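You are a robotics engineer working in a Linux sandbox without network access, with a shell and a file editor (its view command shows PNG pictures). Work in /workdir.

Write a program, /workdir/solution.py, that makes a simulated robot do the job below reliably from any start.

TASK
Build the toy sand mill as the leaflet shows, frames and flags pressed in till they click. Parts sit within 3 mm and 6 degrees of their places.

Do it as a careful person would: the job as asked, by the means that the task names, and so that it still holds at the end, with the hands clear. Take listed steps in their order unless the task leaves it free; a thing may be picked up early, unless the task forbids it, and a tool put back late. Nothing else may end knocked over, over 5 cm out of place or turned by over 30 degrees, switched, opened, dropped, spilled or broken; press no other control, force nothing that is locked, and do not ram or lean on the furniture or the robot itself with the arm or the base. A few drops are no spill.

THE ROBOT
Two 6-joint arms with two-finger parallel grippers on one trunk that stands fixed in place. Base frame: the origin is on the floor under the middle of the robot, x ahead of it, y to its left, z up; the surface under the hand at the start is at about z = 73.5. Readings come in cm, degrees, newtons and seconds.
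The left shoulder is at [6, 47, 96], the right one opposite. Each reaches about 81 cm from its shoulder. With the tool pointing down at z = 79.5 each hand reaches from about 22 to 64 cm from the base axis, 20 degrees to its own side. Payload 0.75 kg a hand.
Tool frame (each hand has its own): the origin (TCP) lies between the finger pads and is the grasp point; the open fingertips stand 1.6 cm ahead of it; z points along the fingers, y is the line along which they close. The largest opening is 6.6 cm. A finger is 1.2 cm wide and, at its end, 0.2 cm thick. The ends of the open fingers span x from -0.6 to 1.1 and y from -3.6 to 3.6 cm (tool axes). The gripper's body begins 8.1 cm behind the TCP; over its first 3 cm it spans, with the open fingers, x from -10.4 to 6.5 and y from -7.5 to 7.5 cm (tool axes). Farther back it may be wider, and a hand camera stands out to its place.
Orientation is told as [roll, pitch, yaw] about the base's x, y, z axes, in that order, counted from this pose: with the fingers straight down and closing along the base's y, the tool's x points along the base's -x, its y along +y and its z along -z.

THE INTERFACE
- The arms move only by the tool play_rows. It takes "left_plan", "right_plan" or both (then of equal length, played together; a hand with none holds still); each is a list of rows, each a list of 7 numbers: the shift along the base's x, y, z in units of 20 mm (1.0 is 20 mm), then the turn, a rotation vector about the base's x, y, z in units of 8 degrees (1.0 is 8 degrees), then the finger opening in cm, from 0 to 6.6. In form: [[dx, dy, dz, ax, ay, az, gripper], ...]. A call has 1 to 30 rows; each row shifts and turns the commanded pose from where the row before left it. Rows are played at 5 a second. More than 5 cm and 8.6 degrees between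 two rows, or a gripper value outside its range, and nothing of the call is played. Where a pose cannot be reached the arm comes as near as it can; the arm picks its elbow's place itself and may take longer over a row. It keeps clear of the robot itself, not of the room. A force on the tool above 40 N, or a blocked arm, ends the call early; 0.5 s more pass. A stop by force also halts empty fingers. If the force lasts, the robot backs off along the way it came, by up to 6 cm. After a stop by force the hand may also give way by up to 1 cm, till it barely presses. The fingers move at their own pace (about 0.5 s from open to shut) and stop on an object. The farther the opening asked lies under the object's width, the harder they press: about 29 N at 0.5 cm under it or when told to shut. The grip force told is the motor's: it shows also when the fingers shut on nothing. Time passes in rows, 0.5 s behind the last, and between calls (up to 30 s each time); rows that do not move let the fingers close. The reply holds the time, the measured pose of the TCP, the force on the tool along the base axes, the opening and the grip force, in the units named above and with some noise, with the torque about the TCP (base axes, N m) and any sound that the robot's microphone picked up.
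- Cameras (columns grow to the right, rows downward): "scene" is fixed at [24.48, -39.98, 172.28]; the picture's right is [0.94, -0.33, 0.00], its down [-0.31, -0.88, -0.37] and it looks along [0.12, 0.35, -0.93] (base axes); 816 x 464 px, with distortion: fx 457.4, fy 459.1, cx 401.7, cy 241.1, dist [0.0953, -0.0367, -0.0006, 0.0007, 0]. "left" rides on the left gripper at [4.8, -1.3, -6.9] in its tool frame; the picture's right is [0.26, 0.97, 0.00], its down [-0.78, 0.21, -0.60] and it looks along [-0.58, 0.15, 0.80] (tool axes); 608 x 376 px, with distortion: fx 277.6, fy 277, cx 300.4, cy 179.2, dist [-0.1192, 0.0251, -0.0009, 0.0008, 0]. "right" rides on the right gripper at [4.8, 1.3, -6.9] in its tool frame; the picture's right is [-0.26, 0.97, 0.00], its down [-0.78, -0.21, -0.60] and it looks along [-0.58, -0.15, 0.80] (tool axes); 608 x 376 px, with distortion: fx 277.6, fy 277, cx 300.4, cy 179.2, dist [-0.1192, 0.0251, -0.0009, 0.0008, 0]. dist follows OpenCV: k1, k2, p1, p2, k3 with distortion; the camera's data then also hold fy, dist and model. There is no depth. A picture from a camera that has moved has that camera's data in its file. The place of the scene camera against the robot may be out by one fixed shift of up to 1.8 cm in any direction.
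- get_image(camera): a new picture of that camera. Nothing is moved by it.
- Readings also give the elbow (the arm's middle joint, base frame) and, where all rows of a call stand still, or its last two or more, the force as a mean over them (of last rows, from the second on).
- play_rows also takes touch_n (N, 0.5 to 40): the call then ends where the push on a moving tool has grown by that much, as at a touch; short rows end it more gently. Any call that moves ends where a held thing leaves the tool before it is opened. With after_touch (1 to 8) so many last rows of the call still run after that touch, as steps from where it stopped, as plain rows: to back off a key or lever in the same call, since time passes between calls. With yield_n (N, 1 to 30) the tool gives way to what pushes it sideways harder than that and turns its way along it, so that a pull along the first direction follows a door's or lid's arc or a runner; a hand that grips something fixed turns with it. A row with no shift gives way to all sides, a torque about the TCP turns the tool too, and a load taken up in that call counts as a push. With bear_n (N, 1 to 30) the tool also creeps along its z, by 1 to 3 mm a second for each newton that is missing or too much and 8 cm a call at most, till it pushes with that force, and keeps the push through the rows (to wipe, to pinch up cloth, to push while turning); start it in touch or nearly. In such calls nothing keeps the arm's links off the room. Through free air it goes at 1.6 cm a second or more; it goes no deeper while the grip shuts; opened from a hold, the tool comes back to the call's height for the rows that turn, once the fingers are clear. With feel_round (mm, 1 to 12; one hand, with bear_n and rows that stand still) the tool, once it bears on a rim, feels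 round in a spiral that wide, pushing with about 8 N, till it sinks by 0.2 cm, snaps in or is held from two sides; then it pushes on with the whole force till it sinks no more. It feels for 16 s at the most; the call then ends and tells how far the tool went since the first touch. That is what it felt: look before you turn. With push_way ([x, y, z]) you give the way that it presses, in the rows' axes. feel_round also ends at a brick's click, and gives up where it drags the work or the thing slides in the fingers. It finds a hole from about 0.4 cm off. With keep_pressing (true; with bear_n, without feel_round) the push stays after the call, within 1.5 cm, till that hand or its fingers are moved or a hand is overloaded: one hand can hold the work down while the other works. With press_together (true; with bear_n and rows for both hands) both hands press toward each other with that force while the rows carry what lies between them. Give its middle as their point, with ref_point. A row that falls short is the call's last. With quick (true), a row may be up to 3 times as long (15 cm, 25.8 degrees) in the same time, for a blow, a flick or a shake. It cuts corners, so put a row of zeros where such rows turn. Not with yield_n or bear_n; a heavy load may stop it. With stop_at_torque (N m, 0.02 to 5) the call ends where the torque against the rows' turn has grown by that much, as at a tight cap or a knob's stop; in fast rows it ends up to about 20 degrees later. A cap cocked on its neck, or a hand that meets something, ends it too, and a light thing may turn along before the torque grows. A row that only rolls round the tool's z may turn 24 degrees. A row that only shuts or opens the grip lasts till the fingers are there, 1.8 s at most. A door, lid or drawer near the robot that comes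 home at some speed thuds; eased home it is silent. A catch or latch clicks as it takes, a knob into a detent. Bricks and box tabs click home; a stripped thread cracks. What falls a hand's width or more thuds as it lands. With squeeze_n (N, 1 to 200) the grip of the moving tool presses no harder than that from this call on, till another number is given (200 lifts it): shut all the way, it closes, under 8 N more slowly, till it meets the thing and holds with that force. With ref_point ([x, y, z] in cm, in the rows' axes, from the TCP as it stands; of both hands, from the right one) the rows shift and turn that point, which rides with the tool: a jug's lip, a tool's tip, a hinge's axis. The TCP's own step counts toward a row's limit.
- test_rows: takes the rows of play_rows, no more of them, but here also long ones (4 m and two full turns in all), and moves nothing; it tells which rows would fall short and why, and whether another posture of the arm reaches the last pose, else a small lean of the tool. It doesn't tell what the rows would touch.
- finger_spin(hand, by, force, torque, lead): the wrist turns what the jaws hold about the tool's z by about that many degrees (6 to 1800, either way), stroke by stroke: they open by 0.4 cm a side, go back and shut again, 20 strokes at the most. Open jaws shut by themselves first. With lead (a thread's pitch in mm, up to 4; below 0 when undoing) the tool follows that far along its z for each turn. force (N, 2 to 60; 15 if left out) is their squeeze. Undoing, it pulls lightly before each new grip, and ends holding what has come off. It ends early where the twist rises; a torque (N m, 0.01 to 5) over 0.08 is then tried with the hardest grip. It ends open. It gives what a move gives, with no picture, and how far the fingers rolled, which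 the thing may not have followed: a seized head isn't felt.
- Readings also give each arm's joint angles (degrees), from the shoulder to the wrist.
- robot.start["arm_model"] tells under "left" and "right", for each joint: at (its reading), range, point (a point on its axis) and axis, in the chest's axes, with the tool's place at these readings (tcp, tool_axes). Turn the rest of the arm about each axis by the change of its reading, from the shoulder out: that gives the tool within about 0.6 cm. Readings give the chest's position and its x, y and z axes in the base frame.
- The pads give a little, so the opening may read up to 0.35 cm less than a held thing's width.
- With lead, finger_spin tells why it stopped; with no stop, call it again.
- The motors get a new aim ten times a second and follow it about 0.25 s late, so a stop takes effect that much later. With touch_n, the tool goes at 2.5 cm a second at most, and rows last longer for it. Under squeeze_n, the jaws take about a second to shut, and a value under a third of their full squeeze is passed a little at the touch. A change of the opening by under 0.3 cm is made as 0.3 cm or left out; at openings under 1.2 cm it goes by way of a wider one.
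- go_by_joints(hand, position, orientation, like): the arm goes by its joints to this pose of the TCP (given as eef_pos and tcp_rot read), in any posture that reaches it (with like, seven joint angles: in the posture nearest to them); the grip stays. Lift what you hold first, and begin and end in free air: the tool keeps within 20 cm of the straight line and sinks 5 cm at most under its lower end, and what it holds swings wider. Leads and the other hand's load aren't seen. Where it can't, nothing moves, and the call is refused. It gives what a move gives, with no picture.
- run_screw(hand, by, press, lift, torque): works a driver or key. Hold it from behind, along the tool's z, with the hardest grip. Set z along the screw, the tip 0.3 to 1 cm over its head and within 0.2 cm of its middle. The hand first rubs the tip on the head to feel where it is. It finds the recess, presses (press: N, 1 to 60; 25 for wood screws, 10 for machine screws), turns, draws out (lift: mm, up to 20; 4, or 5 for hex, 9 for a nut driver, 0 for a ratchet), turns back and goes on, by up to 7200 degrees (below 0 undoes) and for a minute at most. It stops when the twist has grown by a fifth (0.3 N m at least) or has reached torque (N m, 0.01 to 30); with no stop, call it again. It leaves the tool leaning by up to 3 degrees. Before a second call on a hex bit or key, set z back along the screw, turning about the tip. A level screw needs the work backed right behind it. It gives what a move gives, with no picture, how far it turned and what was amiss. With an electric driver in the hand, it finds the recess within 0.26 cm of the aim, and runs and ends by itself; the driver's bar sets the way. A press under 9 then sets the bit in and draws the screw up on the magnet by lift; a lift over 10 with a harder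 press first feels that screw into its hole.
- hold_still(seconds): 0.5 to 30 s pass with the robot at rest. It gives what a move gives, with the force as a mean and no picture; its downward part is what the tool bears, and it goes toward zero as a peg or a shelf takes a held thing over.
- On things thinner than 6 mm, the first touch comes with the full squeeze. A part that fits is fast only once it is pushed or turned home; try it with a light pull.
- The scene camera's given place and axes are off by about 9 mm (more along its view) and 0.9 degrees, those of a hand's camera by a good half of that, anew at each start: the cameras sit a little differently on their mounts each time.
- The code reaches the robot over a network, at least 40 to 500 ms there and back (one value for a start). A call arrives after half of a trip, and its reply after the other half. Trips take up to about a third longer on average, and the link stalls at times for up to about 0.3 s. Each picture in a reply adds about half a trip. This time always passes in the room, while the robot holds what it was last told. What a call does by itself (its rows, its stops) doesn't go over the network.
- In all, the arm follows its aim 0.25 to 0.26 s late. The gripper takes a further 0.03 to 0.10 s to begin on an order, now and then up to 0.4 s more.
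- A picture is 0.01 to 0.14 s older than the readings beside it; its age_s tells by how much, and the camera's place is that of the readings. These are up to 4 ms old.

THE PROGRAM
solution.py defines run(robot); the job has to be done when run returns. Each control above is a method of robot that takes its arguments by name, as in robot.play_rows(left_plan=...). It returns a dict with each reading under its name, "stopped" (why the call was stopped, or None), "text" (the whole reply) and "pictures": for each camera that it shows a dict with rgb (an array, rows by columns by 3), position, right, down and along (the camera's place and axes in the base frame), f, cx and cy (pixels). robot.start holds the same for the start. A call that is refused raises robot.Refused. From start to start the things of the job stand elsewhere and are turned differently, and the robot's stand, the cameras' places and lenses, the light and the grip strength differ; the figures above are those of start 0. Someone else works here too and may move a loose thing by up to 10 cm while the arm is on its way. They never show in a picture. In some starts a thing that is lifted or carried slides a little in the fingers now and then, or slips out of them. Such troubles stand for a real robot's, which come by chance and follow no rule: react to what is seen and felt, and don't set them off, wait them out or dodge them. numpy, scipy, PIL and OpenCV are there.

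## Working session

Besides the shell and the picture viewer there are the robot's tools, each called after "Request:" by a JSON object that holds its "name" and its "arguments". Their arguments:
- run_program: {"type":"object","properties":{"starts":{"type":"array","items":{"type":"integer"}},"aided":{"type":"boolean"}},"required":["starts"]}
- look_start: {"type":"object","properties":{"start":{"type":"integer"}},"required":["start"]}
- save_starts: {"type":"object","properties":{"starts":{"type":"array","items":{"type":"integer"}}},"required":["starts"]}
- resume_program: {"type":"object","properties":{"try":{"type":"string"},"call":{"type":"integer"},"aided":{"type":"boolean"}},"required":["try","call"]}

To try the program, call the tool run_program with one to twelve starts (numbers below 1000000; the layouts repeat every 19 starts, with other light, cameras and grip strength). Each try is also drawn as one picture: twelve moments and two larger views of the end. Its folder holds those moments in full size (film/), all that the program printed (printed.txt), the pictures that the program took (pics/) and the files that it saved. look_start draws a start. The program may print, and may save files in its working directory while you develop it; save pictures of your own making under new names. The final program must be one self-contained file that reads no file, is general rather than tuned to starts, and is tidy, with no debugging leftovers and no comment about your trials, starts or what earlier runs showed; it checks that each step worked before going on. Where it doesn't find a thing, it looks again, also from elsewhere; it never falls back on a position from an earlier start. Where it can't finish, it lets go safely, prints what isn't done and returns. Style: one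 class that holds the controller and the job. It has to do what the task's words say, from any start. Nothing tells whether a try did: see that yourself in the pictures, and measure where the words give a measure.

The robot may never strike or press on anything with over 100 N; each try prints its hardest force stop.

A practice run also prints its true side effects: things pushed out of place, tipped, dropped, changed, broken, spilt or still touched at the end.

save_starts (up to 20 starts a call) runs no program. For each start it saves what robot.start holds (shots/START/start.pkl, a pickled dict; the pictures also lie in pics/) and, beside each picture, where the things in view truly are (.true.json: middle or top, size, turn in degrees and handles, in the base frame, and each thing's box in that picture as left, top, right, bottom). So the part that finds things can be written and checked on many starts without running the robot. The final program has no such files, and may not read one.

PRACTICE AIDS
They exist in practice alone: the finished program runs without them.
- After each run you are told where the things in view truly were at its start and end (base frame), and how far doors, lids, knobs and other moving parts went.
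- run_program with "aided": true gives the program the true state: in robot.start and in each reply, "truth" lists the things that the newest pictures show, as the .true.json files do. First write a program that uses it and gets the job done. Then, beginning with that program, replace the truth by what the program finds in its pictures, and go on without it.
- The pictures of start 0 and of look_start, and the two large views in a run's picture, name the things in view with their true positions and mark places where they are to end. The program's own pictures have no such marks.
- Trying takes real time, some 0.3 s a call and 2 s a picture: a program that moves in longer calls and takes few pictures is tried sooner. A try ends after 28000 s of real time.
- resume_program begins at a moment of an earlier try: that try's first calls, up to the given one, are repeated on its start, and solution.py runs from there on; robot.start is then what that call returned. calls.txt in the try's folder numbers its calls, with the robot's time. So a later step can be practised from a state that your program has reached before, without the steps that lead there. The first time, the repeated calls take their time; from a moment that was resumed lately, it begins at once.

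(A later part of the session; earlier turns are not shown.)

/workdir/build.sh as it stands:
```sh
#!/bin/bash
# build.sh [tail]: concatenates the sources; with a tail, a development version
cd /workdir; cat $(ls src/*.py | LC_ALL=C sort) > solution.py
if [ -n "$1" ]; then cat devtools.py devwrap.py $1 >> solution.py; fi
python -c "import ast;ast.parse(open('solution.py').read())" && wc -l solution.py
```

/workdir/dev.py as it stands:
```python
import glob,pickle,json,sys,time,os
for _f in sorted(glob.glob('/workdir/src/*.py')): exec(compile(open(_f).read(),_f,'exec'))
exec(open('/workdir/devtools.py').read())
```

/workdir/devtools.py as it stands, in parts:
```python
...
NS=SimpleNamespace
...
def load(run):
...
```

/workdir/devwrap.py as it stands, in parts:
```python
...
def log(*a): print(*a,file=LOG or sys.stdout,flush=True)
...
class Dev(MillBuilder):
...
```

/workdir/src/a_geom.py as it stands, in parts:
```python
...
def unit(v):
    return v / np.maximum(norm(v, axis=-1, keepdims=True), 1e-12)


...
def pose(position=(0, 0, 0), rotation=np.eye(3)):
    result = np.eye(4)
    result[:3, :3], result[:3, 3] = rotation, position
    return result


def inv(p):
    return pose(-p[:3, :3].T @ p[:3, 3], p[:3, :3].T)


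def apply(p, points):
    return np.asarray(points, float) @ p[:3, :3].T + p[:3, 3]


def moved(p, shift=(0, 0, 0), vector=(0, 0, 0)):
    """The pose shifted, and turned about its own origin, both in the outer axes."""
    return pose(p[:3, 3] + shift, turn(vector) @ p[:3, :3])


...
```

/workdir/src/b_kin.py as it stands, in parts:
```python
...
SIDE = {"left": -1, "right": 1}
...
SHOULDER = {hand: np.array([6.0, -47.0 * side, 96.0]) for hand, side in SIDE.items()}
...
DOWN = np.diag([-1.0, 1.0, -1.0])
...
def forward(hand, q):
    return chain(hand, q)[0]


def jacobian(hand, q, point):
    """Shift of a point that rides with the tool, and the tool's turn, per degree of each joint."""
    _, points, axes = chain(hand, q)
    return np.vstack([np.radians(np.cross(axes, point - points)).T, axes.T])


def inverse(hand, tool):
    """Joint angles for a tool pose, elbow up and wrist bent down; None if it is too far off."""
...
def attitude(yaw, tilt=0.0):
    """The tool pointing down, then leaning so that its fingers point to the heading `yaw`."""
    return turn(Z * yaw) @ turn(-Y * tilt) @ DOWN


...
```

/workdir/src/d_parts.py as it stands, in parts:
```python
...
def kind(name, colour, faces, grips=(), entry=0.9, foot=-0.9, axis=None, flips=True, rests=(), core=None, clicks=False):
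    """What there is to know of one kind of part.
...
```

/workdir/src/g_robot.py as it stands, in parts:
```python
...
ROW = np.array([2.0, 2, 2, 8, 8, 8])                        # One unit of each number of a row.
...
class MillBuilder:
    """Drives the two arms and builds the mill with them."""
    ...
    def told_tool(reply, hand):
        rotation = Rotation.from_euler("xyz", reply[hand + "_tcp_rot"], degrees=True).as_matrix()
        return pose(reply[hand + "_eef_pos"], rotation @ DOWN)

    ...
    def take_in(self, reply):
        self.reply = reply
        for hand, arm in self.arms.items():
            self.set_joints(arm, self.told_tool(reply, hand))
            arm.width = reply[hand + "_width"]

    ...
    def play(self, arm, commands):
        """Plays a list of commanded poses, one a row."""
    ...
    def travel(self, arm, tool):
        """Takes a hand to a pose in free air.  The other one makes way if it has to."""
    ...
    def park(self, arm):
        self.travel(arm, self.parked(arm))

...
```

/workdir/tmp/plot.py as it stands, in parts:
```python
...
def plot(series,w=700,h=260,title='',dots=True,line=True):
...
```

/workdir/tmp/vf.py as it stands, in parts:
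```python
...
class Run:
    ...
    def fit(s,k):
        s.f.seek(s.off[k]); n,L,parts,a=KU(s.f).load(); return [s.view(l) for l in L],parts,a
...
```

View /workdir/tmp/m.png

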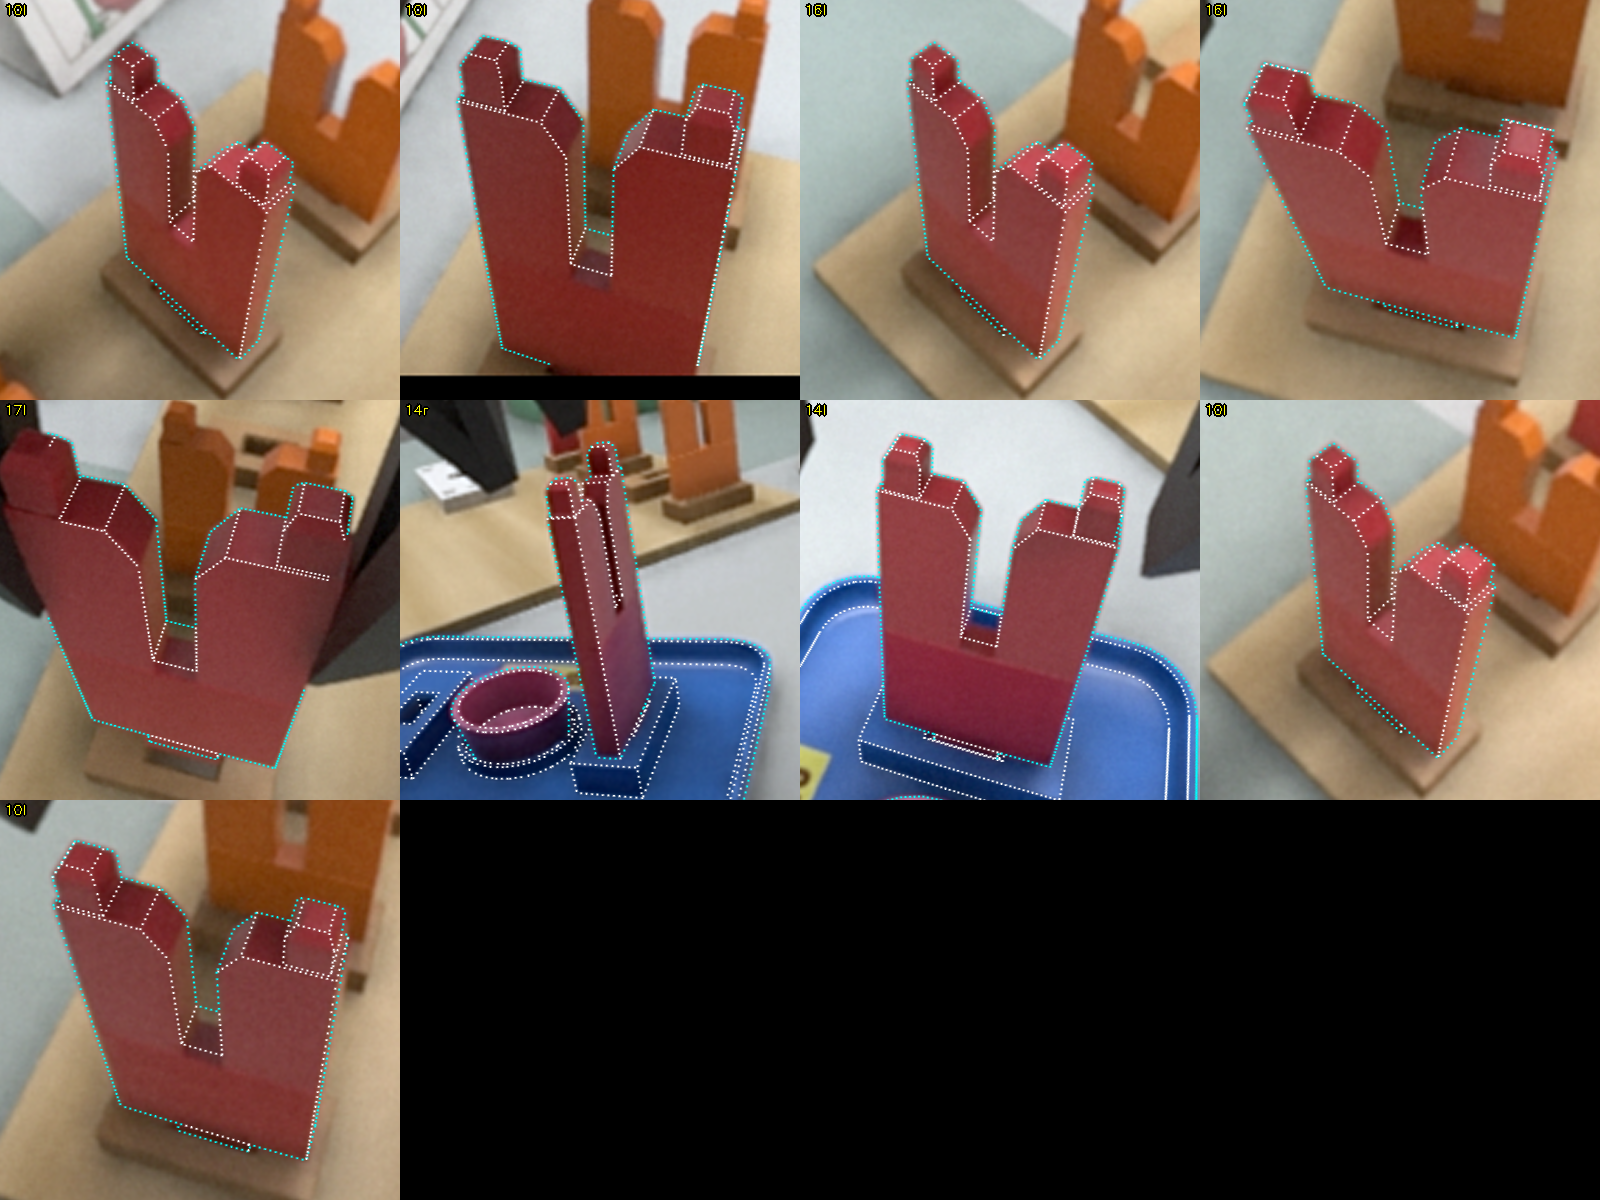

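```bash
cd /workdir && S=300 C=5 python tmp/vf.py 010_start0 4 5 7 8 010_start4 4 010_start10 4 7 8
```

```text
4 cup 0.82 [42.41 12.72 74.58] [ 0.   0.1 -4.9]
5 cup 0.88 [42.04 13.   76.16] [ 0.3  1.2 -4. ]
7 cup 0.48 [35.41 -4.33 75.48] [ -0.4   0.  -59.8]
8 cup 0.70 [35.27 -4.22 74.1 ] [ -0.3   0.1 -59.3]
4 cup 0.51 [45.91 10.2  75.79] [ -6.8 115.4 127.4]
4 cup 0.86 [39.86 27.49 74.59] [ 0.2 -0.2  0.8]
7 cup 0.64 [34.94 -0.49 75.29] [  0.    0.1 -28.7]
8 cup 1.00 [35.13 -0.72 74.08] [  0.   -0.1 -28.5]
```

View /workdir/tmp/m.png

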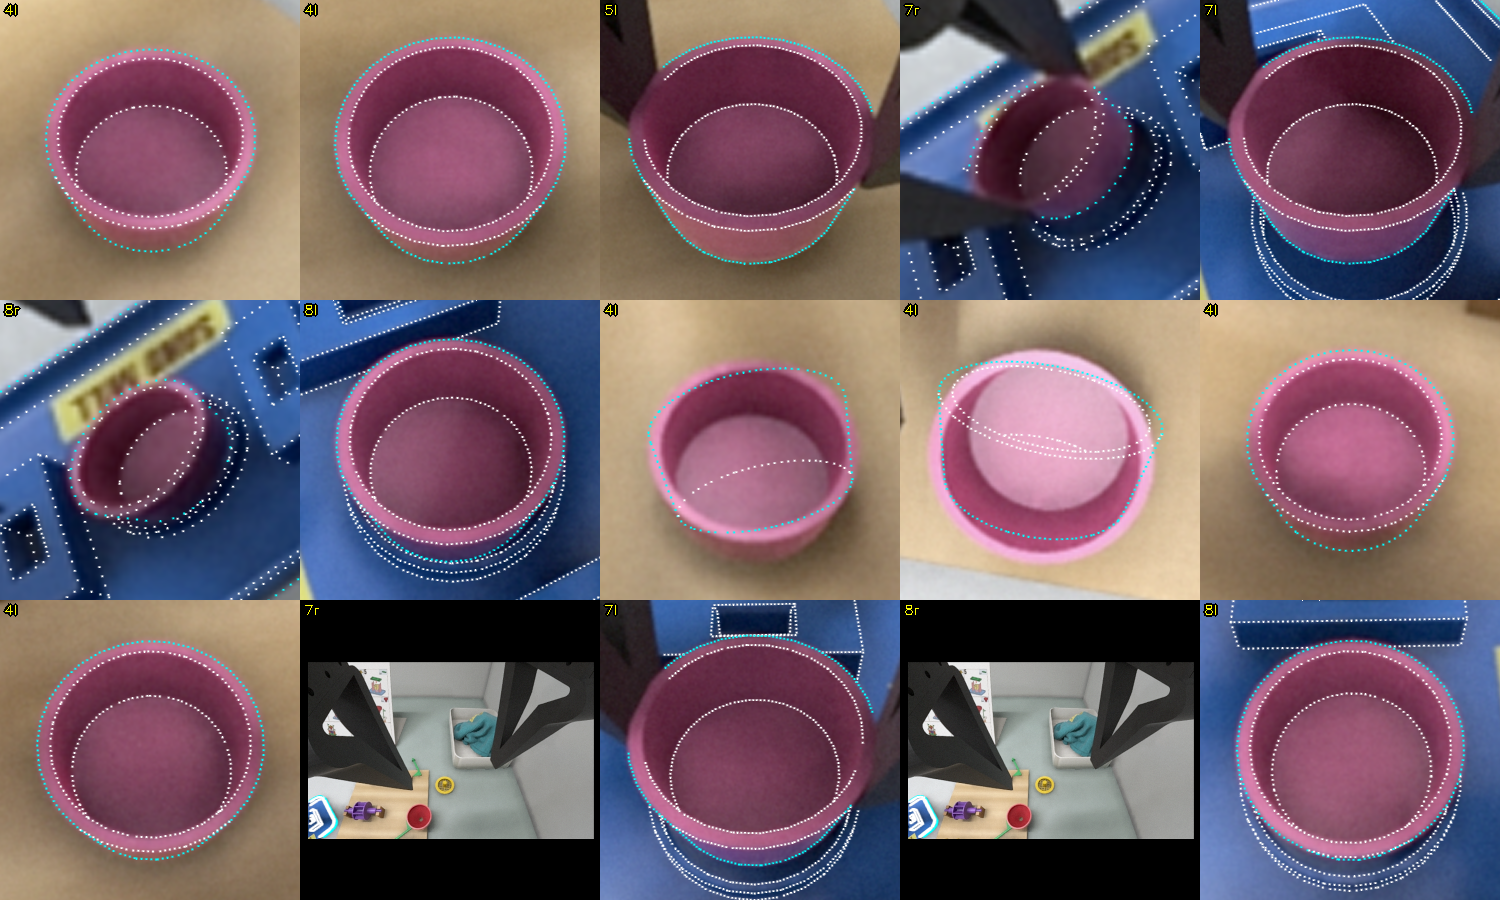

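```bash
cd /workdir && cat > tmp/tr.py <<'E'
from vf import *
def trace(run,k,calls):
    r=Run(run); V,P,A=r.fit(k); fit(V,P,*A); part=P[-1]; arm=part.base; base=P[0]
    for n in calls:
        c=r.R[n]
        if c[0]!='play_rows': continue
        t=forward(arm.hand,inverse(arm.hand,MillBuilder.told_tool(c[2],arm.hand))+arm.bias); p=inv(base.pose)@t@part.pose
        print(n,len(c[1][[k for k in c[1] if 'plan' in k][0]]),apply(p,part.kind.foot),p[:2,2]*57,c[2][arm.hand+'_wrist_force'])
if __name__=='__main__': trace(sys.argv[1],int(sys.argv[2]),range(int(sys.argv[3]),int(sys.argv[4])))
E
python tmp/tr.py 010_start10 13 102 113; python tmp/tr.py 010_start0 13 102 113; python tmp/tr.py 010_start0 19 142 151;python tmp/tr.py 010_start10 7 70 79; cat tmp/dry.txt | grep -n -i 'via\|error\|flag\|funnel'
```

```text
102 1 [4.25 0.09 2.44] [ 0.32 -0.2 ] [11.2, -17.6, -1.5]
105 1 [ 4.28 -0.06  2.48] [0.24 0.1 ] [0.8, -1.1, 2.7]
106 1 [4.24 0.1  1.95] [ 0.43 -0.3 ] [1.4, -1.2, 2.6]
107 1 [ 4.2  -0.07  1.9 ] [ 0.53 -0.  ] [4.1, -6.9, 0.7]
108 4 [ 4.29 -0.14  1.7 ] [0.14 0.09] [4.2, -6.4, 1.5]
109 3 [ 4.68 -0.22  1.54] [-0.86  0.38] [4.2, -5.1, 11.0]
110 3 [ 4.84 -0.19  1.52] [-1.25  0.38] [4.7, -7.5, 15.2]
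111 3 [ 4.87 -0.16  1.52] [-1.54  0.37] [5.2, -7.7, 21.2]
112 3 [ 4.84 -0.07  1.5 ] [-1.45  0.37] [3.9, -5.6, 24.2]
104 2 [-4.06  0.08  2.05] [-0.15 -0.09] [-0.4, -0.2, 1.4]
105 1 [-4.28  0.01  1.89] [ 0.26 -0.08] [-2.0, 3.7, 2.7]
106 1 [-4.05 -0.06  1.81] [-0.24  0.09] [-2.1, 3.5, 1.1]
107 1 [-4.22 -0.03  1.87] [ 0.04 -0.08] [-5.3, 10.3, 0.0]
108 4 [-4.54  0.07  1.59] [ 0.64 -0.24] [-1.0, 3.1, 3.1]
109 3 [-4.63  0.06  0.85] [ 0.95 -0.3 ] [1.6, -2.8, 4.6]
110 3 [-4.69  0.08  0.82] [ 1.16 -0.39] [3.6, -5.6, 9.3]
111 3 [-4.59  0.04  0.73] [ 1.06 -0.3 ] [5.7, -11.3, 13.5]
112 3 [-4.54  0.03  0.73] [ 0.96 -0.21] [3.5, -4.7, 18.2]
142 1 [ 4.4  -0.01  1.79] [-0.29  0.09] [-0.4, 0.7, 0.4]
143 1 [4.21 0.08 1.79] [ 0.1  -0.09] [-3.5, 5.0, 1.1]
144 1 [ 4.29 -0.09  1.81] [-0.08  0.09] [-2.3, 3.6, -1.3]
145 1 [4.19 0.04 1.89] [-0.01 -0.1 ] [-4.3, 10.2, 0.7]
146 4 [3.83 0.15 1.71] [ 0.7  -0.37] [-0.2, -0.2, 2.7]
147 3 [3.8  0.14 0.82] [ 0.7  -0.35] [1.7, -4.7, 8.9]
148 3 [3.79 0.14 0.82] [ 0.81 -0.44] [-2.9, 5.5, 7.2]
149 3 [3.85 0.09 0.69] [ 0.71 -0.44] [1.8, -3.0, 15.1]
150 3 [3.84 0.08 0.69] [ 0.91 -0.43] [4.0, -5.3, 19.4]
71 1 [ 0.05 -0.05  1.24] [-0.17 -0.02] [-6.9, 11.7, 2.4]
72 1 [ 0.15 -0.16  1.19] [-0.37  0.44] [-1.4, 0.2, 1.8]
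73 1 [-0.12  0.08  1.03] [ 0.19 -0.13] [3.5, -7.2, -0.3]
74 1 [ 0.03 -0.05  1.08] [-0.21  0.2 ] [1.6, -2.1, -0.6]
75 4 [ 0.25 -0.13  1.13] [-0.66  0.42] [-5.7, 9.7, 2.0]
76 3 [ 0.55 -0.2   1.03] [-1.33  0.6 ] [0.1, 0.9, 8.5]
77 3 [ 0.58 -0.17  0.9 ] [-1.34  0.6 ] [-2.7, 7.1, 9.0]
78 3 [ 0.45 -0.1   0.86] [-0.96  0.5 ] [-0.2, 0.5, -1.0]
11: flag         r 8] yaw69 tilt22 roll-1 c5.7 -> [36.9 -7.6 94. ] yaw-150 tilt-55 roll0 c3.4  | post [34.2  3.  96.7] yaw-75 tilt40 roll0 1.8s
12: flag         r 8] yaw-111 tilt-40 roll2 c1.7 -> [ 53.4 -28.   79.1] yaw-15 tilt35 roll0 c1.8 VIA | post False 11.3s
13: flag         r 7] yaw-90 tilt-35 roll0 c1.5 -> [31.  -0.8 94.4] yaw165 tilt-35 roll0 c1.5  | post [30.5 13.3 98.3] yaw-90 tilt40 roll0 2.9s
31:    raise RuntimeError(f"the {part.kind.name} cannot be taken to its place from where it lies")
32:RuntimeError: the funnel cannot be taken to its place from where it lies
43: flag         r 5] yaw25 tilt29 roll12 c3.2 -> [36.9 -4.  94. ] yaw-150 tilt-55 roll0 c3.3  | post [34.2  7.  97.2] yaw-75 tilt40 roll0 2.0s
61:    raise RuntimeError(f"the {part.kind.name} cannot be taken to its place from where it lies")
62:RuntimeError: the flag cannot be taken to its place from where it lies
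73: flag         r 9] yaw-177 tilt-39 roll9 c3.7 -> [ 52.9 -32.2  80. ] yaw116 tilt55 roll0 c3.6 VIA | post False 11.9s
74: flag         r 7] yaw71 tilt-35 roll0 c1.3 -> [37.  -7.2 94.4] yaw-165 tilt-35 roll0 c1.8  | post [33.7  3.8 96.7] yaw-75 tilt40 roll0 2.5s
92:    raise RuntimeError(f"the {part.kind.name} cannot be taken to its place from where it lies")
93:RuntimeError: the flag cannot be taken to its place from where it lies
104: flag         r 3] yaw-22 tilt38 roll-9 c3.3 -> [ 54.5 -30.3  78.3] yaw105 tilt-55 roll0 c2.7 VIA | post False 9.3s
105: flag         r 1] yaw75 tilt35 roll0 c1.7 -> [38.3 -7.2 94.8] yaw30 tilt35 roll0 c1.3  | post [34.5  3.3 96.7] yaw-75 tilt40 roll0 2.9s
106: flag         r 4] yaw121 tilt39 roll-30 c7.2 -> [ 54.2 -32.6  78.3] yaw-120 tilt-55 roll0 c3.2 VIA | post False 9.3s
107: flag         r 7] yaw-45 tilt-35 roll0 c1.4 -> [32.  -0.5 94.4] yaw150 tilt-35 roll0 c1.4  | post [25.7 16.  99.8] yaw-75 tilt40 roll0 11.7s
108: funnel       r 9] yaw45 tilt1 roll0 c0.5 -> [35.7 -3.7 95.6] yaw120 tilt-0 roll0 c0.5  | post [24.8 -2.6 96.7] yaw-15 tilt40 roll0 17.3s
```

```bash
cd /workdir && cat > tmp/jt.py <<'E'
from vf import *
def joints(run):
    R=load(run); out=[]
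    cmd={h:pose(MillBuilder.told_tool(R[0][2],h)[:3,3],DOWN) for h in SIDE}; q={h:inverse(h,MillBuilder.told_tool(R[0][2],h)) for h in SIDE}; t=0
    for n,c in enumerate(R):
        if c[0]!='play_rows': continue
        for h in SIDE:
            new=inverse(h,MillBuilder.told_tool(c[2],h))
            if h+'_plan' in c[1]:
                C=[inverse(h,cmd[h])]
                for row in c[1][h+'_plan']:
                    cmd[h]=moved(cmd[h],*(np.array(row[:6])*ROW).reshape(2,3)); C.append(inverse(h,cmd[h]))
                out.append(NS(n=n,h=h,C=np.array(C),q0=q[h],q=new,r=c[2],dt=c[2]['time']-t))
            q[h]=new
        t=c[2]['time']
    return out
if __name__=='__main__':
    for o in joints(sys.argv[1]):
        if int(sys.argv[2])<=o.n<int(sys.argv[3]): print(o.n,o.h[0],len(o.C)-1,'%.1f'%o.dt,' '.join('%5.2f %5.2f %5.2f |'%x for x in zip(o.C[-1]-o.C[0],o.q-o.q0,o.C[-1]-o.q)))
E
python tmp/jt.py 010_start0 94 112; python tmp/jt.py 010_start0 133 149;  python tmp/jt.py 010_start10 96 110
```

```text
94 l 22 5.2 33.33 33.51 -0.01 | 10.43  8.48  0.06 | -16.85 -16.80  0.40 | -26.29 -26.01 -0.41 | -3.46 -3.57 -1.30 | 87.96 87.87  0.31 |
97 l 2 1.9 -0.36 -0.23 -0.13 |  0.94  0.69  0.31 |  0.94  1.48 -0.14 | -0.02 -0.16 -0.27 | -0.96 -1.55 -0.70 | -0.56 -0.50  0.25 |
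98 l 1 1.0  0.04 -0.05 -0.04 | -1.71  0.08 -1.49 | -0.04 -0.30  0.13 |  0.25  0.38 -0.40 | -0.07  0.44 -1.21 |  0.62 -0.02  0.88 |
99 l 1 0.9 -0.00  0.01 -0.05 |  0.05 -0.08 -1.36 | -0.10 -0.04  0.07 | -0.40 -0.16 -0.64 | -0.25 -0.57 -0.89 |  0.08  0.11  0.86 |
100 l 1 0.8  0.01  0.01 -0.05 | -0.15 -0.00 -1.50 |  0.56  0.27  0.36 | -0.04 -0.16 -0.51 |  0.68  0.53 -0.74 |  0.13  0.30  0.69 |
101 l 1 0.9  0.05 -0.04  0.03 |  0.01  0.04 -1.53 | -0.63 -0.84  0.57 |  0.02 -0.01 -0.49 | -0.82 -0.04 -1.53 | -0.20 -0.11  0.60 |
104 l 2 1.9 -0.04  0.01 -0.02 |  1.65 -0.04  0.16 |  0.74  1.28  0.03 |  0.32  0.26 -0.43 | -0.05 -0.71 -0.87 | -0.24 -0.08  0.45 |
105 l 1 0.8 -0.12 -0.08 -0.06 |  0.22  0.15  0.22 | -0.37  0.12 -0.45 | -0.32 -0.12 -0.63 | -0.67 -0.67 -0.87 |  0.14 -0.05  0.64 |
106 l 1 0.9  0.11  0.00  0.05 | -0.40  0.03 -0.21 |  0.32 -0.02 -0.11 |  0.15  0.02 -0.49 |  0.64  0.51 -0.74 |  0.18 -0.12  0.93 |
107 l 1 0.9 -0.01 -0.01  0.05 |  0.30  0.08  0.01 | -0.44 -0.21 -0.34 |  0.03 -0.08 -0.38 | -0.66 -0.15 -1.25 |  0.15  0.50  0.58 |
108 l 4 1.5  0.00  0.03  0.02 |  0.46  0.37  0.10 |  0.38 -0.04  0.08 | -0.10 -0.11 -0.37 | -0.83 -0.94 -1.15 |  0.17  0.25  0.51 |
109 l 3 1.2  0.00 -0.00  0.02 |  0.66  0.38  0.38 |  0.68  0.80 -0.04 | -0.19 -0.19 -0.36 | -1.27 -1.46 -0.95 |  0.24  0.37  0.38 |
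110 l 3 1.3 -0.00 -0.03  0.05 |  0.37 -0.07  0.82 |  0.80  0.25  0.51 |  0.01  0.06 -0.41 |  0.29 -0.42 -0.24 |  0.14 -0.13  0.65 |
111 l 3 1.3  0.00  0.01  0.05 |  0.74 -0.11  1.67 |  0.61  0.37  0.75 |  0.14 -0.02 -0.26 |  0.33 -0.16  0.25 | -0.00 -0.13  0.78 |
133 l 26 6.0 38.09 38.14  0.08 |  9.60  7.75  0.22 | -14.75 -14.59  0.38 |  0.53  0.46 -0.12 |  5.43  4.80 -1.10 | 82.10 82.15  0.35 |
136 l 2 2.0  0.40  0.00  0.48 |  1.07  0.90  0.39 |  0.71  1.12 -0.03 | -0.44 -0.10 -0.46 | -0.69 -0.99 -0.80 | -0.87 -0.81  0.30 |
137 l 1 0.9  0.15  0.35  0.27 | -0.97 -0.02 -0.56 | -0.55 -0.08 -0.50 | -0.00 -0.17 -0.30 |  0.45  0.27 -0.62 |  0.64  0.39  0.55 |
138 l 1 0.8 -0.25  0.05 -0.03 |  0.42  0.09 -0.23 | -0.20 -0.56 -0.14 |  0.01 -0.09 -0.20 | -0.41  0.19 -1.22 | -0.30  0.06  0.18 |
141 l 1 1.7 -0.06 -0.05 -0.05 |  0.93  0.30  0.40 |  0.40  0.66 -0.40 |  0.07  0.06 -0.18 | -0.64 -1.40 -0.46 |  0.02  0.01  0.19 |
142 l 1 0.9  0.01  0.02 -0.05 | -0.14  0.19  0.07 |  0.47 -0.02  0.10 | -0.04 -0.05 -0.17 |  0.59  0.68 -0.55 | -0.02 -0.10  0.28 |
143 l 1 0.9 -0.05  0.00 -0.11 | -0.08 -0.02  0.01 | -0.64  0.03 -0.57 |  0.10  0.07 -0.14 | -0.72 -0.44 -0.82 |  0.20  0.20  0.28 |
144 l 1 0.8 -0.02 -0.08 -0.05 | -0.31 -0.05 -0.25 |  0.22  0.06 -0.41 | -0.19 -0.14 -0.19 |  0.55  0.21 -0.48 | -0.37 -0.55  0.46 |
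145 l 1 0.9  0.06  0.02 -0.00 |  0.36  0.14 -0.03 | -0.24 -0.43 -0.23 |  0.38  0.17  0.02 | -0.45  0.17 -1.10 |  0.64  0.66  0.45 |
146 l 4 1.5  0.00 -0.03  0.03 |  0.47  0.14  0.30 |  0.39  0.09  0.07 | -0.02  0.07 -0.07 | -0.86 -0.99 -0.97 |  0.05 -0.00  0.50 |
147 l 3 1.3 -0.02 -0.00  0.01 |  0.76  0.70  0.36 |  0.73  0.43  0.38 | -0.07 -0.02 -0.12 | -1.53 -1.13 -1.36 | -0.22  0.06  0.22 |
148 l 3 1.3 -0.00 -0.04  0.05 |  0.48 -0.14  0.98 |  0.23  0.26  0.34 | -0.03  0.07 -0.22 |  0.45 -0.25 -0.66 |  0.07 -0.05  0.34 |
96 l 29 6.5 47.40 47.56 -0.06 | 30.93 29.86 -0.20 | -53.28 -53.81  0.80 | -12.82 -12.72 -0.18 | 14.75 14.51 -1.29 | 100.23 100.43  0.31 |
99 l 2 1.5 -0.23 -0.33  0.04 |  0.69  0.25  0.24 |  0.63  1.44 -0.01 |  0.08 -0.01 -0.09 | -0.60 -1.15 -0.73 | -1.25 -1.19  0.26 |
100 l 1 0.8  0.26  0.02  0.28 | -1.69 -0.10 -1.35 |  0.81  0.74  0.05 |  0.38  0.24  0.06 | -0.74 -0.91 -0.57 |  0.64  0.01  0.88 |
101 l 1 0.9 -0.01 -0.02  0.30 | -0.45  0.01 -1.81 |  0.45  0.49  0.01 | -0.29  0.11 -0.34 | -0.06 -0.08 -0.54 |  0.10  0.55  0.43 |
102 l 1 0.9  0.11  0.12  0.29 | -0.36 -0.54 -1.63 | -0.15  0.04 -0.18 | -0.29 -0.33 -0.30 | -0.35 -0.38 -0.51 | -0.65 -0.46  0.25 |
105 l 1 1.3 -0.13  0.02  0.14 |  1.76 -0.07  0.21 |  0.41  0.06  0.17 |  0.42  0.24 -0.12 | -0.46 -0.13 -0.85 |  0.62  0.24  0.62 |
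106 l 1 0.8  0.09  0.02  0.20 |  0.37  0.49  0.09 |  0.37  0.07  0.47 | -0.41 -0.35 -0.17 | -0.55 -0.29 -1.10 | -0.34 -0.02  0.30 |
107 l 1 0.8  0.04  0.03  0.22 | -0.93  0.08 -0.92 |  0.18 -0.07  0.72 |  0.46  0.32 -0.03 | -0.19  0.03 -1.32 |  0.17  0.01  0.47 |
108 l 4 1.4  0.00  0.05  0.17 |  0.41 -0.14 -0.37 |  0.47  0.70  0.49 | -0.03 -0.02 -0.04 | -0.88 -0.97 -1.24 |  0.09  0.12  0.43 |
109 l 3 1.2  0.01 -0.03  0.21 |  0.99 -0.18  0.81 |  0.68  0.80  0.37 | -0.16  0.04 -0.24 | -1.23 -1.65 -0.81 |  0.04  0.05  0.41 |
```

```bash
cd /workdir && cat tmp/plot.py | head -20; cat > tmp/jt2.py <<'E'
from jt import *
for run,a,b in (('010_start0',94,112),('010_start0',133,149)):
  for o in joints(run):
    if a<=o.n<b and o.h=='left':
        J=jacobian(o.h,o.q,forward(o.h,o.q)[:3,3]); tau=-(np.degrees(J[:3].T@o.r['left_wrist_force'])/100+J[3:].T@o.r['left_moment'])
        print(o.n,len(o.C)-1,' '.join('%5.2f %5.2f %5.2f |'%x for x in zip(o.q-o.q0,o.C[-1]-o.q,tau)))
E
python tmp/jt2.py
```

```text
import numpy as np, cv2
COL=[(0,0,255),(0,160,0),(255,0,0),(0,160,200),(200,0,200),(160,160,0),(0,0,0)]
def plot(series,w=700,h=260,title='',dots=True,line=True):
    im=np.full((h,w,3),255,np.uint8)
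    X=np.concatenate([s[0] for s in series]);Y=np.concatenate([s[1] for s in series])
    x0,x1,y0,y1=X.min(),X.max(),Y.min(),Y.max()+1e-9
    f=lambda x,y:(int(40+(x-x0)/(x1-x0+1e-9)*(w-50)),int(h-18-(y-y0)/(y1-y0)*(h-34)))
    for y in np.linspace(y0,y1,5):
        cv2.line(im,f(x0,y),f(x1,y),(220,220,220)); cv2.putText(im,'%.2f'%y,(0,f(x0,y)[1]),0,0.35,(0,0,0))
    for x in np.linspace(x0,x1,5): cv2.putText(im,'%.1f'%x,(f(x,y0)[0]-18,h-3),0,0.35,(0,0,0))
    for k,s in enumerate(series):
        P=np.array([f(x,y) for x,y in zip(*s)])
        if line: cv2.polylines(im,[P],False,COL[k%7],1,cv2.LINE_AA)
        if dots:
            for p in P: cv2.circle(im,tuple(map(int,p)),2,COL[k%7],-1)
    cv2.putText(im,title,(50,12),0,0.45,(0,0,0))
    return im
94 22 33.51 -0.01  0.12 |  8.48  0.06  1.20 | -16.80  0.40  0.42 | -26.01 -0.41  0.01 | -3.57 -1.30 -0.24 | 87.87  0.31  0.01 |
97 2 -0.23 -0.13  0.10 |  0.69  0.31  1.08 |  1.48 -0.14  0.32 | -0.16 -0.27 -0.01 | -1.55 -0.70 -0.21 | -0.50  0.25 -0.05 |
98 1 -0.05 -0.04  0.32 |  0.08 -1.49 -2.88 | -0.30  0.13 -1.93 |  0.38 -0.40 -0.00 |  0.44 -1.21 -0.48 | -0.02  0.88  0.01 |
99 1  0.01 -0.05 -0.46 | -0.08 -1.36  0.51 | -0.04  0.07  3.08 | -0.16 -0.64 -0.04 | -0.57 -0.89  2.55 |  0.11  0.86 -0.04 |
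100 1  0.01 -0.05 -0.60 | -0.00 -1.50 -0.88 |  0.27  0.36  1.32 | -0.16 -0.51 -0.06 |  0.53 -0.74  1.73 |  0.30  0.69 -0.00 |
101 1 -0.04  0.03  0.59 |  0.04 -1.53 -1.90 | -0.84  0.57 -1.52 | -0.01 -0.49 -0.03 | -0.04 -1.53 -0.53 | -0.11  0.60 -0.05 |
104 2  0.01 -0.02 -0.29 | -0.04  0.16  0.83 |  1.28  0.03  0.45 |  0.26 -0.43  0.01 | -0.71 -0.87  0.05 | -0.08  0.45  0.03 |
105 1 -0.08 -0.06  0.13 |  0.15  0.22  0.95 |  0.12 -0.45 -0.35 | -0.12 -0.63 -0.04 | -0.67 -0.87 -0.85 | -0.05  0.64 -0.04 |
106 1  0.00  0.05 -0.13 |  0.03 -0.21  0.45 | -0.02 -0.11 -0.40 |  0.02 -0.49  0.05 |  0.51 -0.74 -0.42 | -0.12  0.93  0.07 |
107 1 -0.01  0.05  0.43 |  0.08  0.01 -1.71 | -0.21 -0.34 -3.26 | -0.08 -0.38 -0.13 | -0.15 -1.25 -2.45 |  0.50  0.58 -0.03 |
108 4  0.03  0.02  0.48 |  0.37  0.10  1.36 | -0.04  0.08  0.08 | -0.11 -0.37  0.08 | -0.94 -1.15 -0.61 |  0.25  0.51 -0.03 |
109 3 -0.00  0.02  0.03 |  0.38  0.38  3.11 |  0.80 -0.04  2.25 | -0.19 -0.36  0.03 | -1.46 -0.95  0.66 |  0.37  0.38 -0.05 |
110 3 -0.03  0.05  0.20 | -0.07  0.82  6.86 |  0.25  0.51  5.14 |  0.06 -0.41  0.26 | -0.42 -0.24  1.91 | -0.13  0.65 -0.06 |
111 3  0.01  0.05 -0.36 | -0.11  1.67 10.25 |  0.37  0.75  8.17 | -0.02 -0.26  0.46 | -0.16  0.25  3.22 | -0.13  0.78 -0.06 |
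133 26 38.14  0.08  0.24 |  7.75  0.22  1.53 | -14.59  0.38  0.88 |  0.46 -0.12  0.13 |  4.80 -1.10 -0.05 | 82.15  0.35  0.03 |
136 2  0.00  0.48 -0.13 |  0.90  0.39  1.39 |  1.12 -0.03  0.89 | -0.10 -0.46 -0.07 | -0.99 -0.80  0.00 | -0.81  0.30 -0.06 |
137 1  0.35  0.27  0.15 | -0.02 -0.56 -1.69 | -0.08 -0.50 -2.13 | -0.17 -0.30 -0.08 |  0.27 -0.62 -1.02 |  0.39  0.55 -0.01 |
138 1  0.05 -0.03 -0.19 |  0.09 -0.23 -0.80 | -0.56 -0.14 -1.80 | -0.09 -0.20 -0.17 |  0.19 -1.22 -1.30 |  0.06  0.18  0.00 |
141 1 -0.05 -0.05 -0.13 |  0.30  0.40 -0.11 |  0.66 -0.40 -1.53 |  0.06 -0.18 -0.11 | -1.40 -0.46 -1.28 |  0.01  0.19 -0.06 |
142 1  0.02 -0.05 -0.03 |  0.19  0.07  0.35 | -0.02  0.10  0.12 | -0.05 -0.17 -0.02 |  0.68 -0.55  0.08 | -0.10  0.28  0.01 |
143 1  0.00 -0.11 -0.37 | -0.02  0.01 -0.42 |  0.03 -0.57 -1.65 |  0.07 -0.14 -0.21 | -0.44 -0.82 -1.45 |  0.20  0.28 -0.01 |
144 1 -0.08 -0.05 -0.13 | -0.05 -0.25 -1.02 |  0.06 -0.41 -1.34 | -0.14 -0.19 -0.20 |  0.21 -0.48 -0.60 | -0.55  0.46 -0.05 |
145 1  0.02 -0.00  0.56 |  0.14 -0.03 -1.12 | -0.43 -0.23 -3.02 |  0.17  0.02  0.24 |  0.17 -1.10 -2.30 |  0.66  0.45  0.03 |
146 4 -0.03  0.03 -0.19 |  0.14  0.30  1.30 |  0.09  0.07  0.60 |  0.07 -0.07  0.07 | -0.99 -0.97 -0.18 | -0.00  0.50  0.05 |
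147 3 -0.00  0.01 -0.35 |  0.70  0.36  5.14 |  0.43  0.38  3.53 | -0.02 -0.12 -0.07 | -1.13 -1.36  0.54 |  0.06  0.22 -0.04 |
148 3 -0.04  0.05  0.05 | -0.14  0.98  3.46 |  0.26  0.34  0.60 |  0.07 -0.22 -0.01 | -0.25 -0.66 -0.88 | -0.05  0.34 -0.04 |
```

```bash
cd /workdir && cat > t_joint.py <<'E'

def run(robot):
    b=Dev(robot); arm=b.arms['left']; b.park(b.arms['right']); b.travel(arm,pose((36,-3,92),attitude(-45,10)))
    q=inverse('left',arm.command)
    def rep(tag): log(tag,'%.2f'%b.reply['time'],' '.join('%7.2f'%x for x in q),'|',' '.join('%7.2f'%x for x in arm.q),'|',b.reply['left_joint angles'])
    for j in (1,2,4):
        for s in [1]*8+[-1]*12+[1]*4:
            q=q.copy(); q[j]+=s*(0.25 if j==1 else 0.15); b.play(arm,[forward('left',q)]); rep('j%d'%j)
    for k in range(6): b.play(arm,[arm.command]); rep('still')
    for j in (2,4):
        for s in [1]*8+[-1]*12+[1]*4:
            q=q.copy(); q[j]+=s*0.15; b.play(arm,[forward('left',q)]*4); rep('w%d'%j)
    for j in (2,):
        for s in [1]*8+[-1]*12+[1]*4:
            q=q.copy(); q[j]+=s*0.15; t=forward('left',q)
            b.take_in(b.robot.go_by_joints(hand='left',position=t[:3,3].tolist(),orientation=Rotation.from_matrix(t[:3,:3]@DOWN).as_euler('xyz',degrees=True).tolist())); rep('g%d'%j)
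E
./build.sh t_joint.py
```

```text
1697 solution.py
```

Request:
{"name": "run_program", "arguments": {"starts": [0], "aided": true}}

```text
start 0: the program ran to its end; ended at 165 s after 152 calls; force stops 0; side effects: none; picture: runs/011_start0/film.png
truly, at the start (base frame, cm): blue mill basin middle [46.7, -7.2, 74.3], turned -16.0 degrees; pink catch cup middle [42.4, 12.7, 75.3], turned -171.0 degrees; large yellow wheel middle [34.6, -27.7, 78.1], turned -90.0 degrees; green mill deck middle [31.9, 24.0, 75.0], turned 103.0 degrees; small purple wheel middle [44.1, -27.7, 77.4], turned -90.0 degrees; white mill deck middle [44.1, 29.7, 75.0], turned -95.0 degrees; red mill funnel middle [35.5, -39.5, 77.2], turned -90.0 degrees; yellow mill sieve middle [48.2, -40.4, 75.7], turned 5.0 degrees; tall red frame middle [53.0, 27.2, 79.6], turned -90.0 degrees; tall red frame middle [53.0, 15.6, 79.6], turned -90.0 degrees; short orange frame middle [53.0, 21.4, 78.5], turned -90.0 degrees; short orange frame middle [53.0, 9.8, 78.5], turned -90.0 degrees; green flag middle [58.4, -36.1, 74.5], turned 7.0 degrees; green flag middle [42.8, -44.4, 74.4], turned 34.0 degrees; frame board middle [44.0, 18.5, 74.5], turned -90.0 degrees; wheel board middle [44.0, -32.5, 76.0], turned -90.0 degrees
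truly, at the end (base frame, cm): blue mill basin middle [46.7, -7.2, 74.3], turned -16.0 degrees; pink catch cup middle [42.4, 12.7, 75.3], turned -171.0 degrees; large yellow wheel middle [34.6, -27.7, 78.1], turned -90.0 degrees; green mill deck middle [31.9, 24.0, 75.0], turned 103.0 degrees; small purple wheel middle [44.1, -27.7, 77.4], turned -90.0 degrees; white mill deck middle [44.1, 29.7, 75.0], turned -95.0 degrees; red mill funnel middle [35.5, -39.5, 77.2], turned -90.0 degrees; yellow mill sieve middle [48.2, -40.4, 75.7], turned 5.0 degrees; tall red frame middle [53.0, 27.2, 79.6], turned -90.0 degrees; tall red frame middle [53.0, 15.6, 79.6], turned -90.0 degrees; short orange frame middle [53.0, 21.4, 78.5], turned -90.0 degrees; short orange frame middle [53.0, 9.8, 78.5], turned -90.0 degrees; green flag middle [58.4, -36.1, 74.5], turned 7.0 degrees; green flag middle [42.8, -44.4, 74.4], turned 34.0 degrees; frame board middle [44.0, 18.5, 74.5], turned -90.0 degrees; wheel board middle [44.0, -32.5, 76.0], turned -90.0 degrees
```

```bash
cd /workdir; cat > tmp/pj.py <<'E'
import numpy as np,cv2,sys
sys.path.insert(0,'tmp')
from plot import plot
L=[l.replace('|',' ').split() for l in open('runs/011_start0/log.txt') if l[0] in 'jswg']
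ims=[]
for tag in ('j1','j2','j4','w2','w4','g2'):
    A=np.array([[float(x) for x in l[1:14]] for l in L if l[0]==tag or (tag=='j4' and l[0]=='still')]); j=int(tag[1]); n=np.arange(len(A))
    ims.append(plot([(n,A[:,7+k]-A[0,7+k]) for k in range(6)]+[(n,A[:,1+j]-A[0,1+j])],title=tag,h=300))
cv2.imwrite('tmp/m.png',np.vstack([np.hstack(ims[i:i+2]) for i in (0,2,4)]))
E
python tmp/pj.py; grep '!!' runs/011_start0/log.txt | head -5
```

```text
(no output)
```

View /workdir/tmp/m.png

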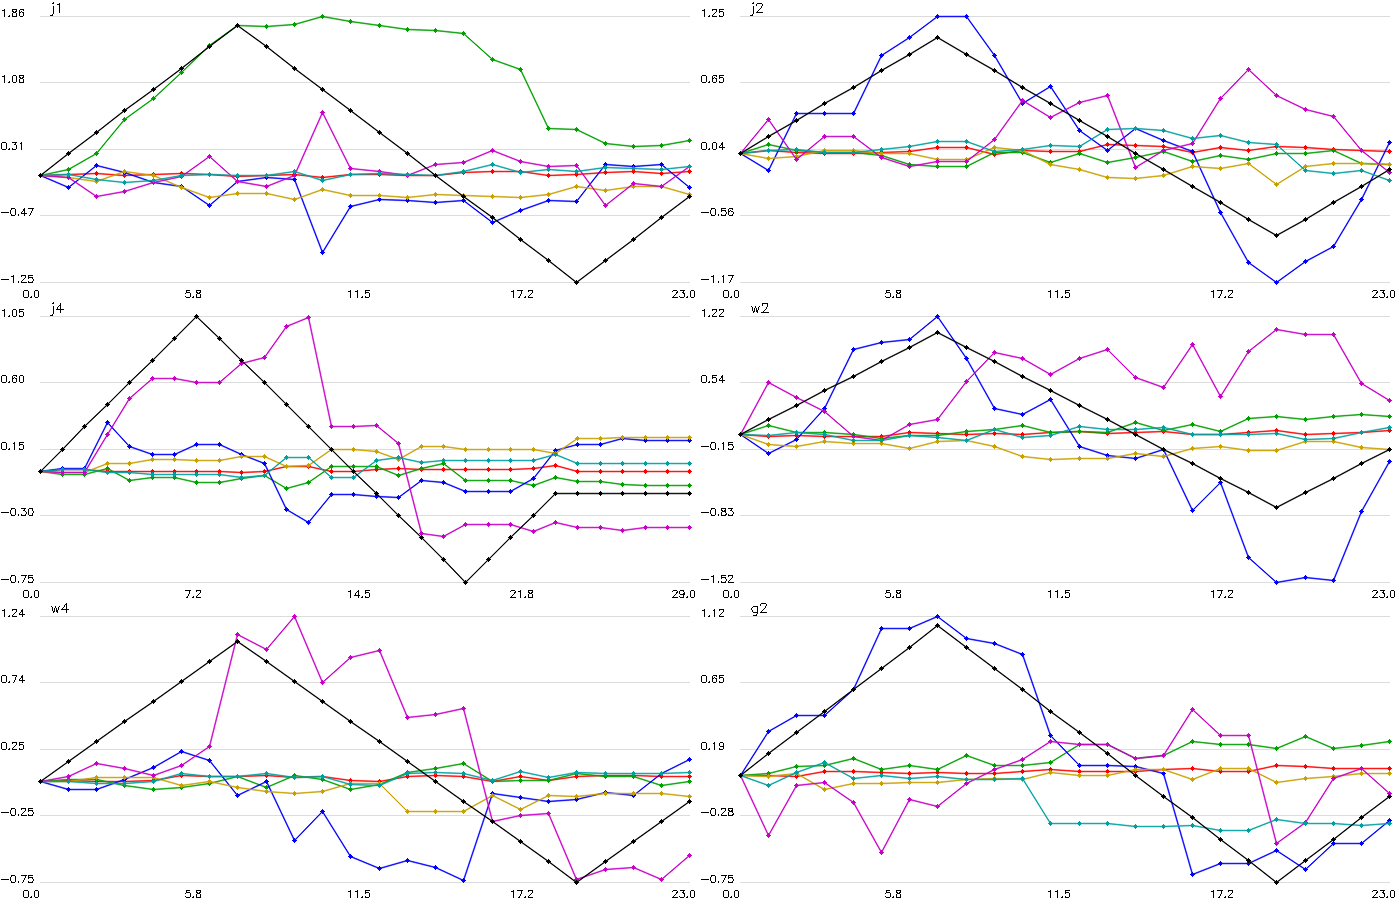

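```bash
cd /workdir && cat > t_joint.py <<'E'

def run(robot):
    b=Dev(robot); arm=b.arms['left']; b.park(b.arms['right']); b.travel(arm,pose((36,-3,92),attitude(-45,10)))
    def rep(tag): log(tag,'%.2f'%b.reply['time'],' '.join('%7.3f'%x for x in inverse('left',arm.command)),'|',' '.join('%7.3f'%x for x in arm.q))
    def go(tag,ds,**kw):
        for d in ds: arm.command=moved(arm.command,d)
        b.take_in(b.robot.play_rows(left_plan=[[*(d/2).tolist(),0,0,0,6.6] for d in ds],**kw)); rep(tag)
    r=unit((arm.pose[:3,3]-SHOULDER['left'])*(1,1,0)); t=np.cross(Z,r); S=[1]*8+[-1]*12+[1]*4
    for s in S: go('jr',[0.08*s*r])
    for s in S: go('jz',[0.25*s*Z])
    for s in S: go('jt',[0.08*s*t])
    for s in S: go('jR',[0.25*s*r])
    for s in S: go('jo',[0.4*t,0.08*s*r-0.4*t])
    for s in S: go('jn',[0.08*s*r],touch_n=39)
    for s in S: go('jq',[0.08*s*r],quick=True)
    for s in S: go('jy',[0.08*s*r],yield_n=30)
E
./build.sh t_joint.py
```

```text
1697 solution.py
```

Request:
{"name": "run_program", "arguments": {"starts": [0], "aided": true}}

```text
start 0: the program ran to its end; ended at 178 s after 194 calls; force stops 0; side effects: none; picture: runs/012_start0/film.png
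truly, at the start (base frame, cm): blue mill basin middle [46.7, -7.2, 74.3], turned -16.0 degrees; pink catch cup middle [42.4, 12.7, 75.3], turned -171.0 degrees; large yellow wheel middle [34.6, -27.7, 78.1], turned -90.0 degrees; green mill deck middle [31.9, 24.0, 75.0], turned 103.0 degrees; small purple wheel middle [44.1, -27.7, 77.4], turned -90.0 degrees; white mill deck middle [44.1, 29.7, 75.0], turned -95.0 degrees; red mill funnel middle [35.5, -39.5, 77.2], turned -90.0 degrees; yellow mill sieve middle [48.2, -40.4, 75.7], turned 5.0 degrees; tall red frame middle [53.0, 27.2, 79.6], turned -90.0 degrees; tall red frame middle [53.0, 15.6, 79.6], turned -90.0 degrees; short orange frame middle [53.0, 21.4, 78.5], turned -90.0 degrees; short orange frame middle [53.0, 9.8, 78.5], turned -90.0 degrees; green flag middle [58.4, -36.1, 74.5], turned 7.0 degrees; green flag middle [42.8, -44.4, 74.4], turned 34.0 degrees; frame board middle [44.0, 18.5, 74.5], turned -90.0 degrees; wheel board middle [44.0, -32.5, 76.0], turned -90.0 degrees
truly, at the end (base frame, cm): blue mill basin middle [46.7, -7.2, 74.3], turned -16.0 degrees; pink catch cup middle [42.4, 12.7, 75.3], turned -171.0 degrees; large yellow wheel middle [34.6, -27.7, 78.1], turned -90.0 degrees; green mill deck middle [31.9, 24.0, 75.0], turned 103.0 degrees; small purple wheel middle [44.1, -27.7, 77.4], turned -90.0 degrees; white mill deck middle [44.1, 29.7, 75.0], turned -95.0 degrees; red mill funnel middle [35.5, -39.5, 77.2], turned -90.0 degrees; yellow mill sieve middle [48.2, -40.4, 75.7], turned 5.0 degrees; tall red frame middle [53.0, 27.2, 79.6], turned -90.0 degrees; tall red frame middle [53.0, 15.6, 79.6], turned -90.0 degrees; short orange frame middle [53.0, 21.4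, 78.5], turned -90.0 degrees; short orange frame middle [53.0, 9.8, 78.5], turned -90.0 degrees; green flag middle [58.4, -36.1, 74.5], turned 7.0 degrees; green flag middle [42.8, -44.4, 74.4], turned 34.0 degrees; frame board middle [44.0, 18.5, 74.5], turned -90.0 degrees; wheel board middle [44.0, -32.5, 76.0], turned -90.0 degrees
```

```bash
cd /workdir; cat > tmp/pj.py <<'E'
import numpy as np,cv2,sys
sys.path.insert(0,'tmp')
from plot import plot
L=[l.replace('|',' ').split() for l in open('runs/%s/log.txt'%sys.argv[1]) if l[0] in 'j']
ims=[]
for tag in dict.fromkeys(l[0] for l in L):
    A=np.array([[float(x) for x in l[1:14]] for l in L if l[0]==tag]); n=np.arange(len(A))
    ims.append(np.hstack([plot([(n,A[:,1+k]-A[0,1+k]) for k in range(6)],title=tag+' cmd',w=400,h=170),plot([(n,A[:,7+k]-A[0,7+k]) for k in range(6)],title='q',w=500,h=170),plot([(n,A[:,7+k]-A[:,1+k]) for k in range(6)],title='q-cmd',w=500,h=170)]))
cv2.imwrite('tmp/m.png',np.vstack(ims))
E
python tmp/pj.py 012_start0; grep '!!' runs/012_start0/log.txt | head -3
```

```text
(no output)
```

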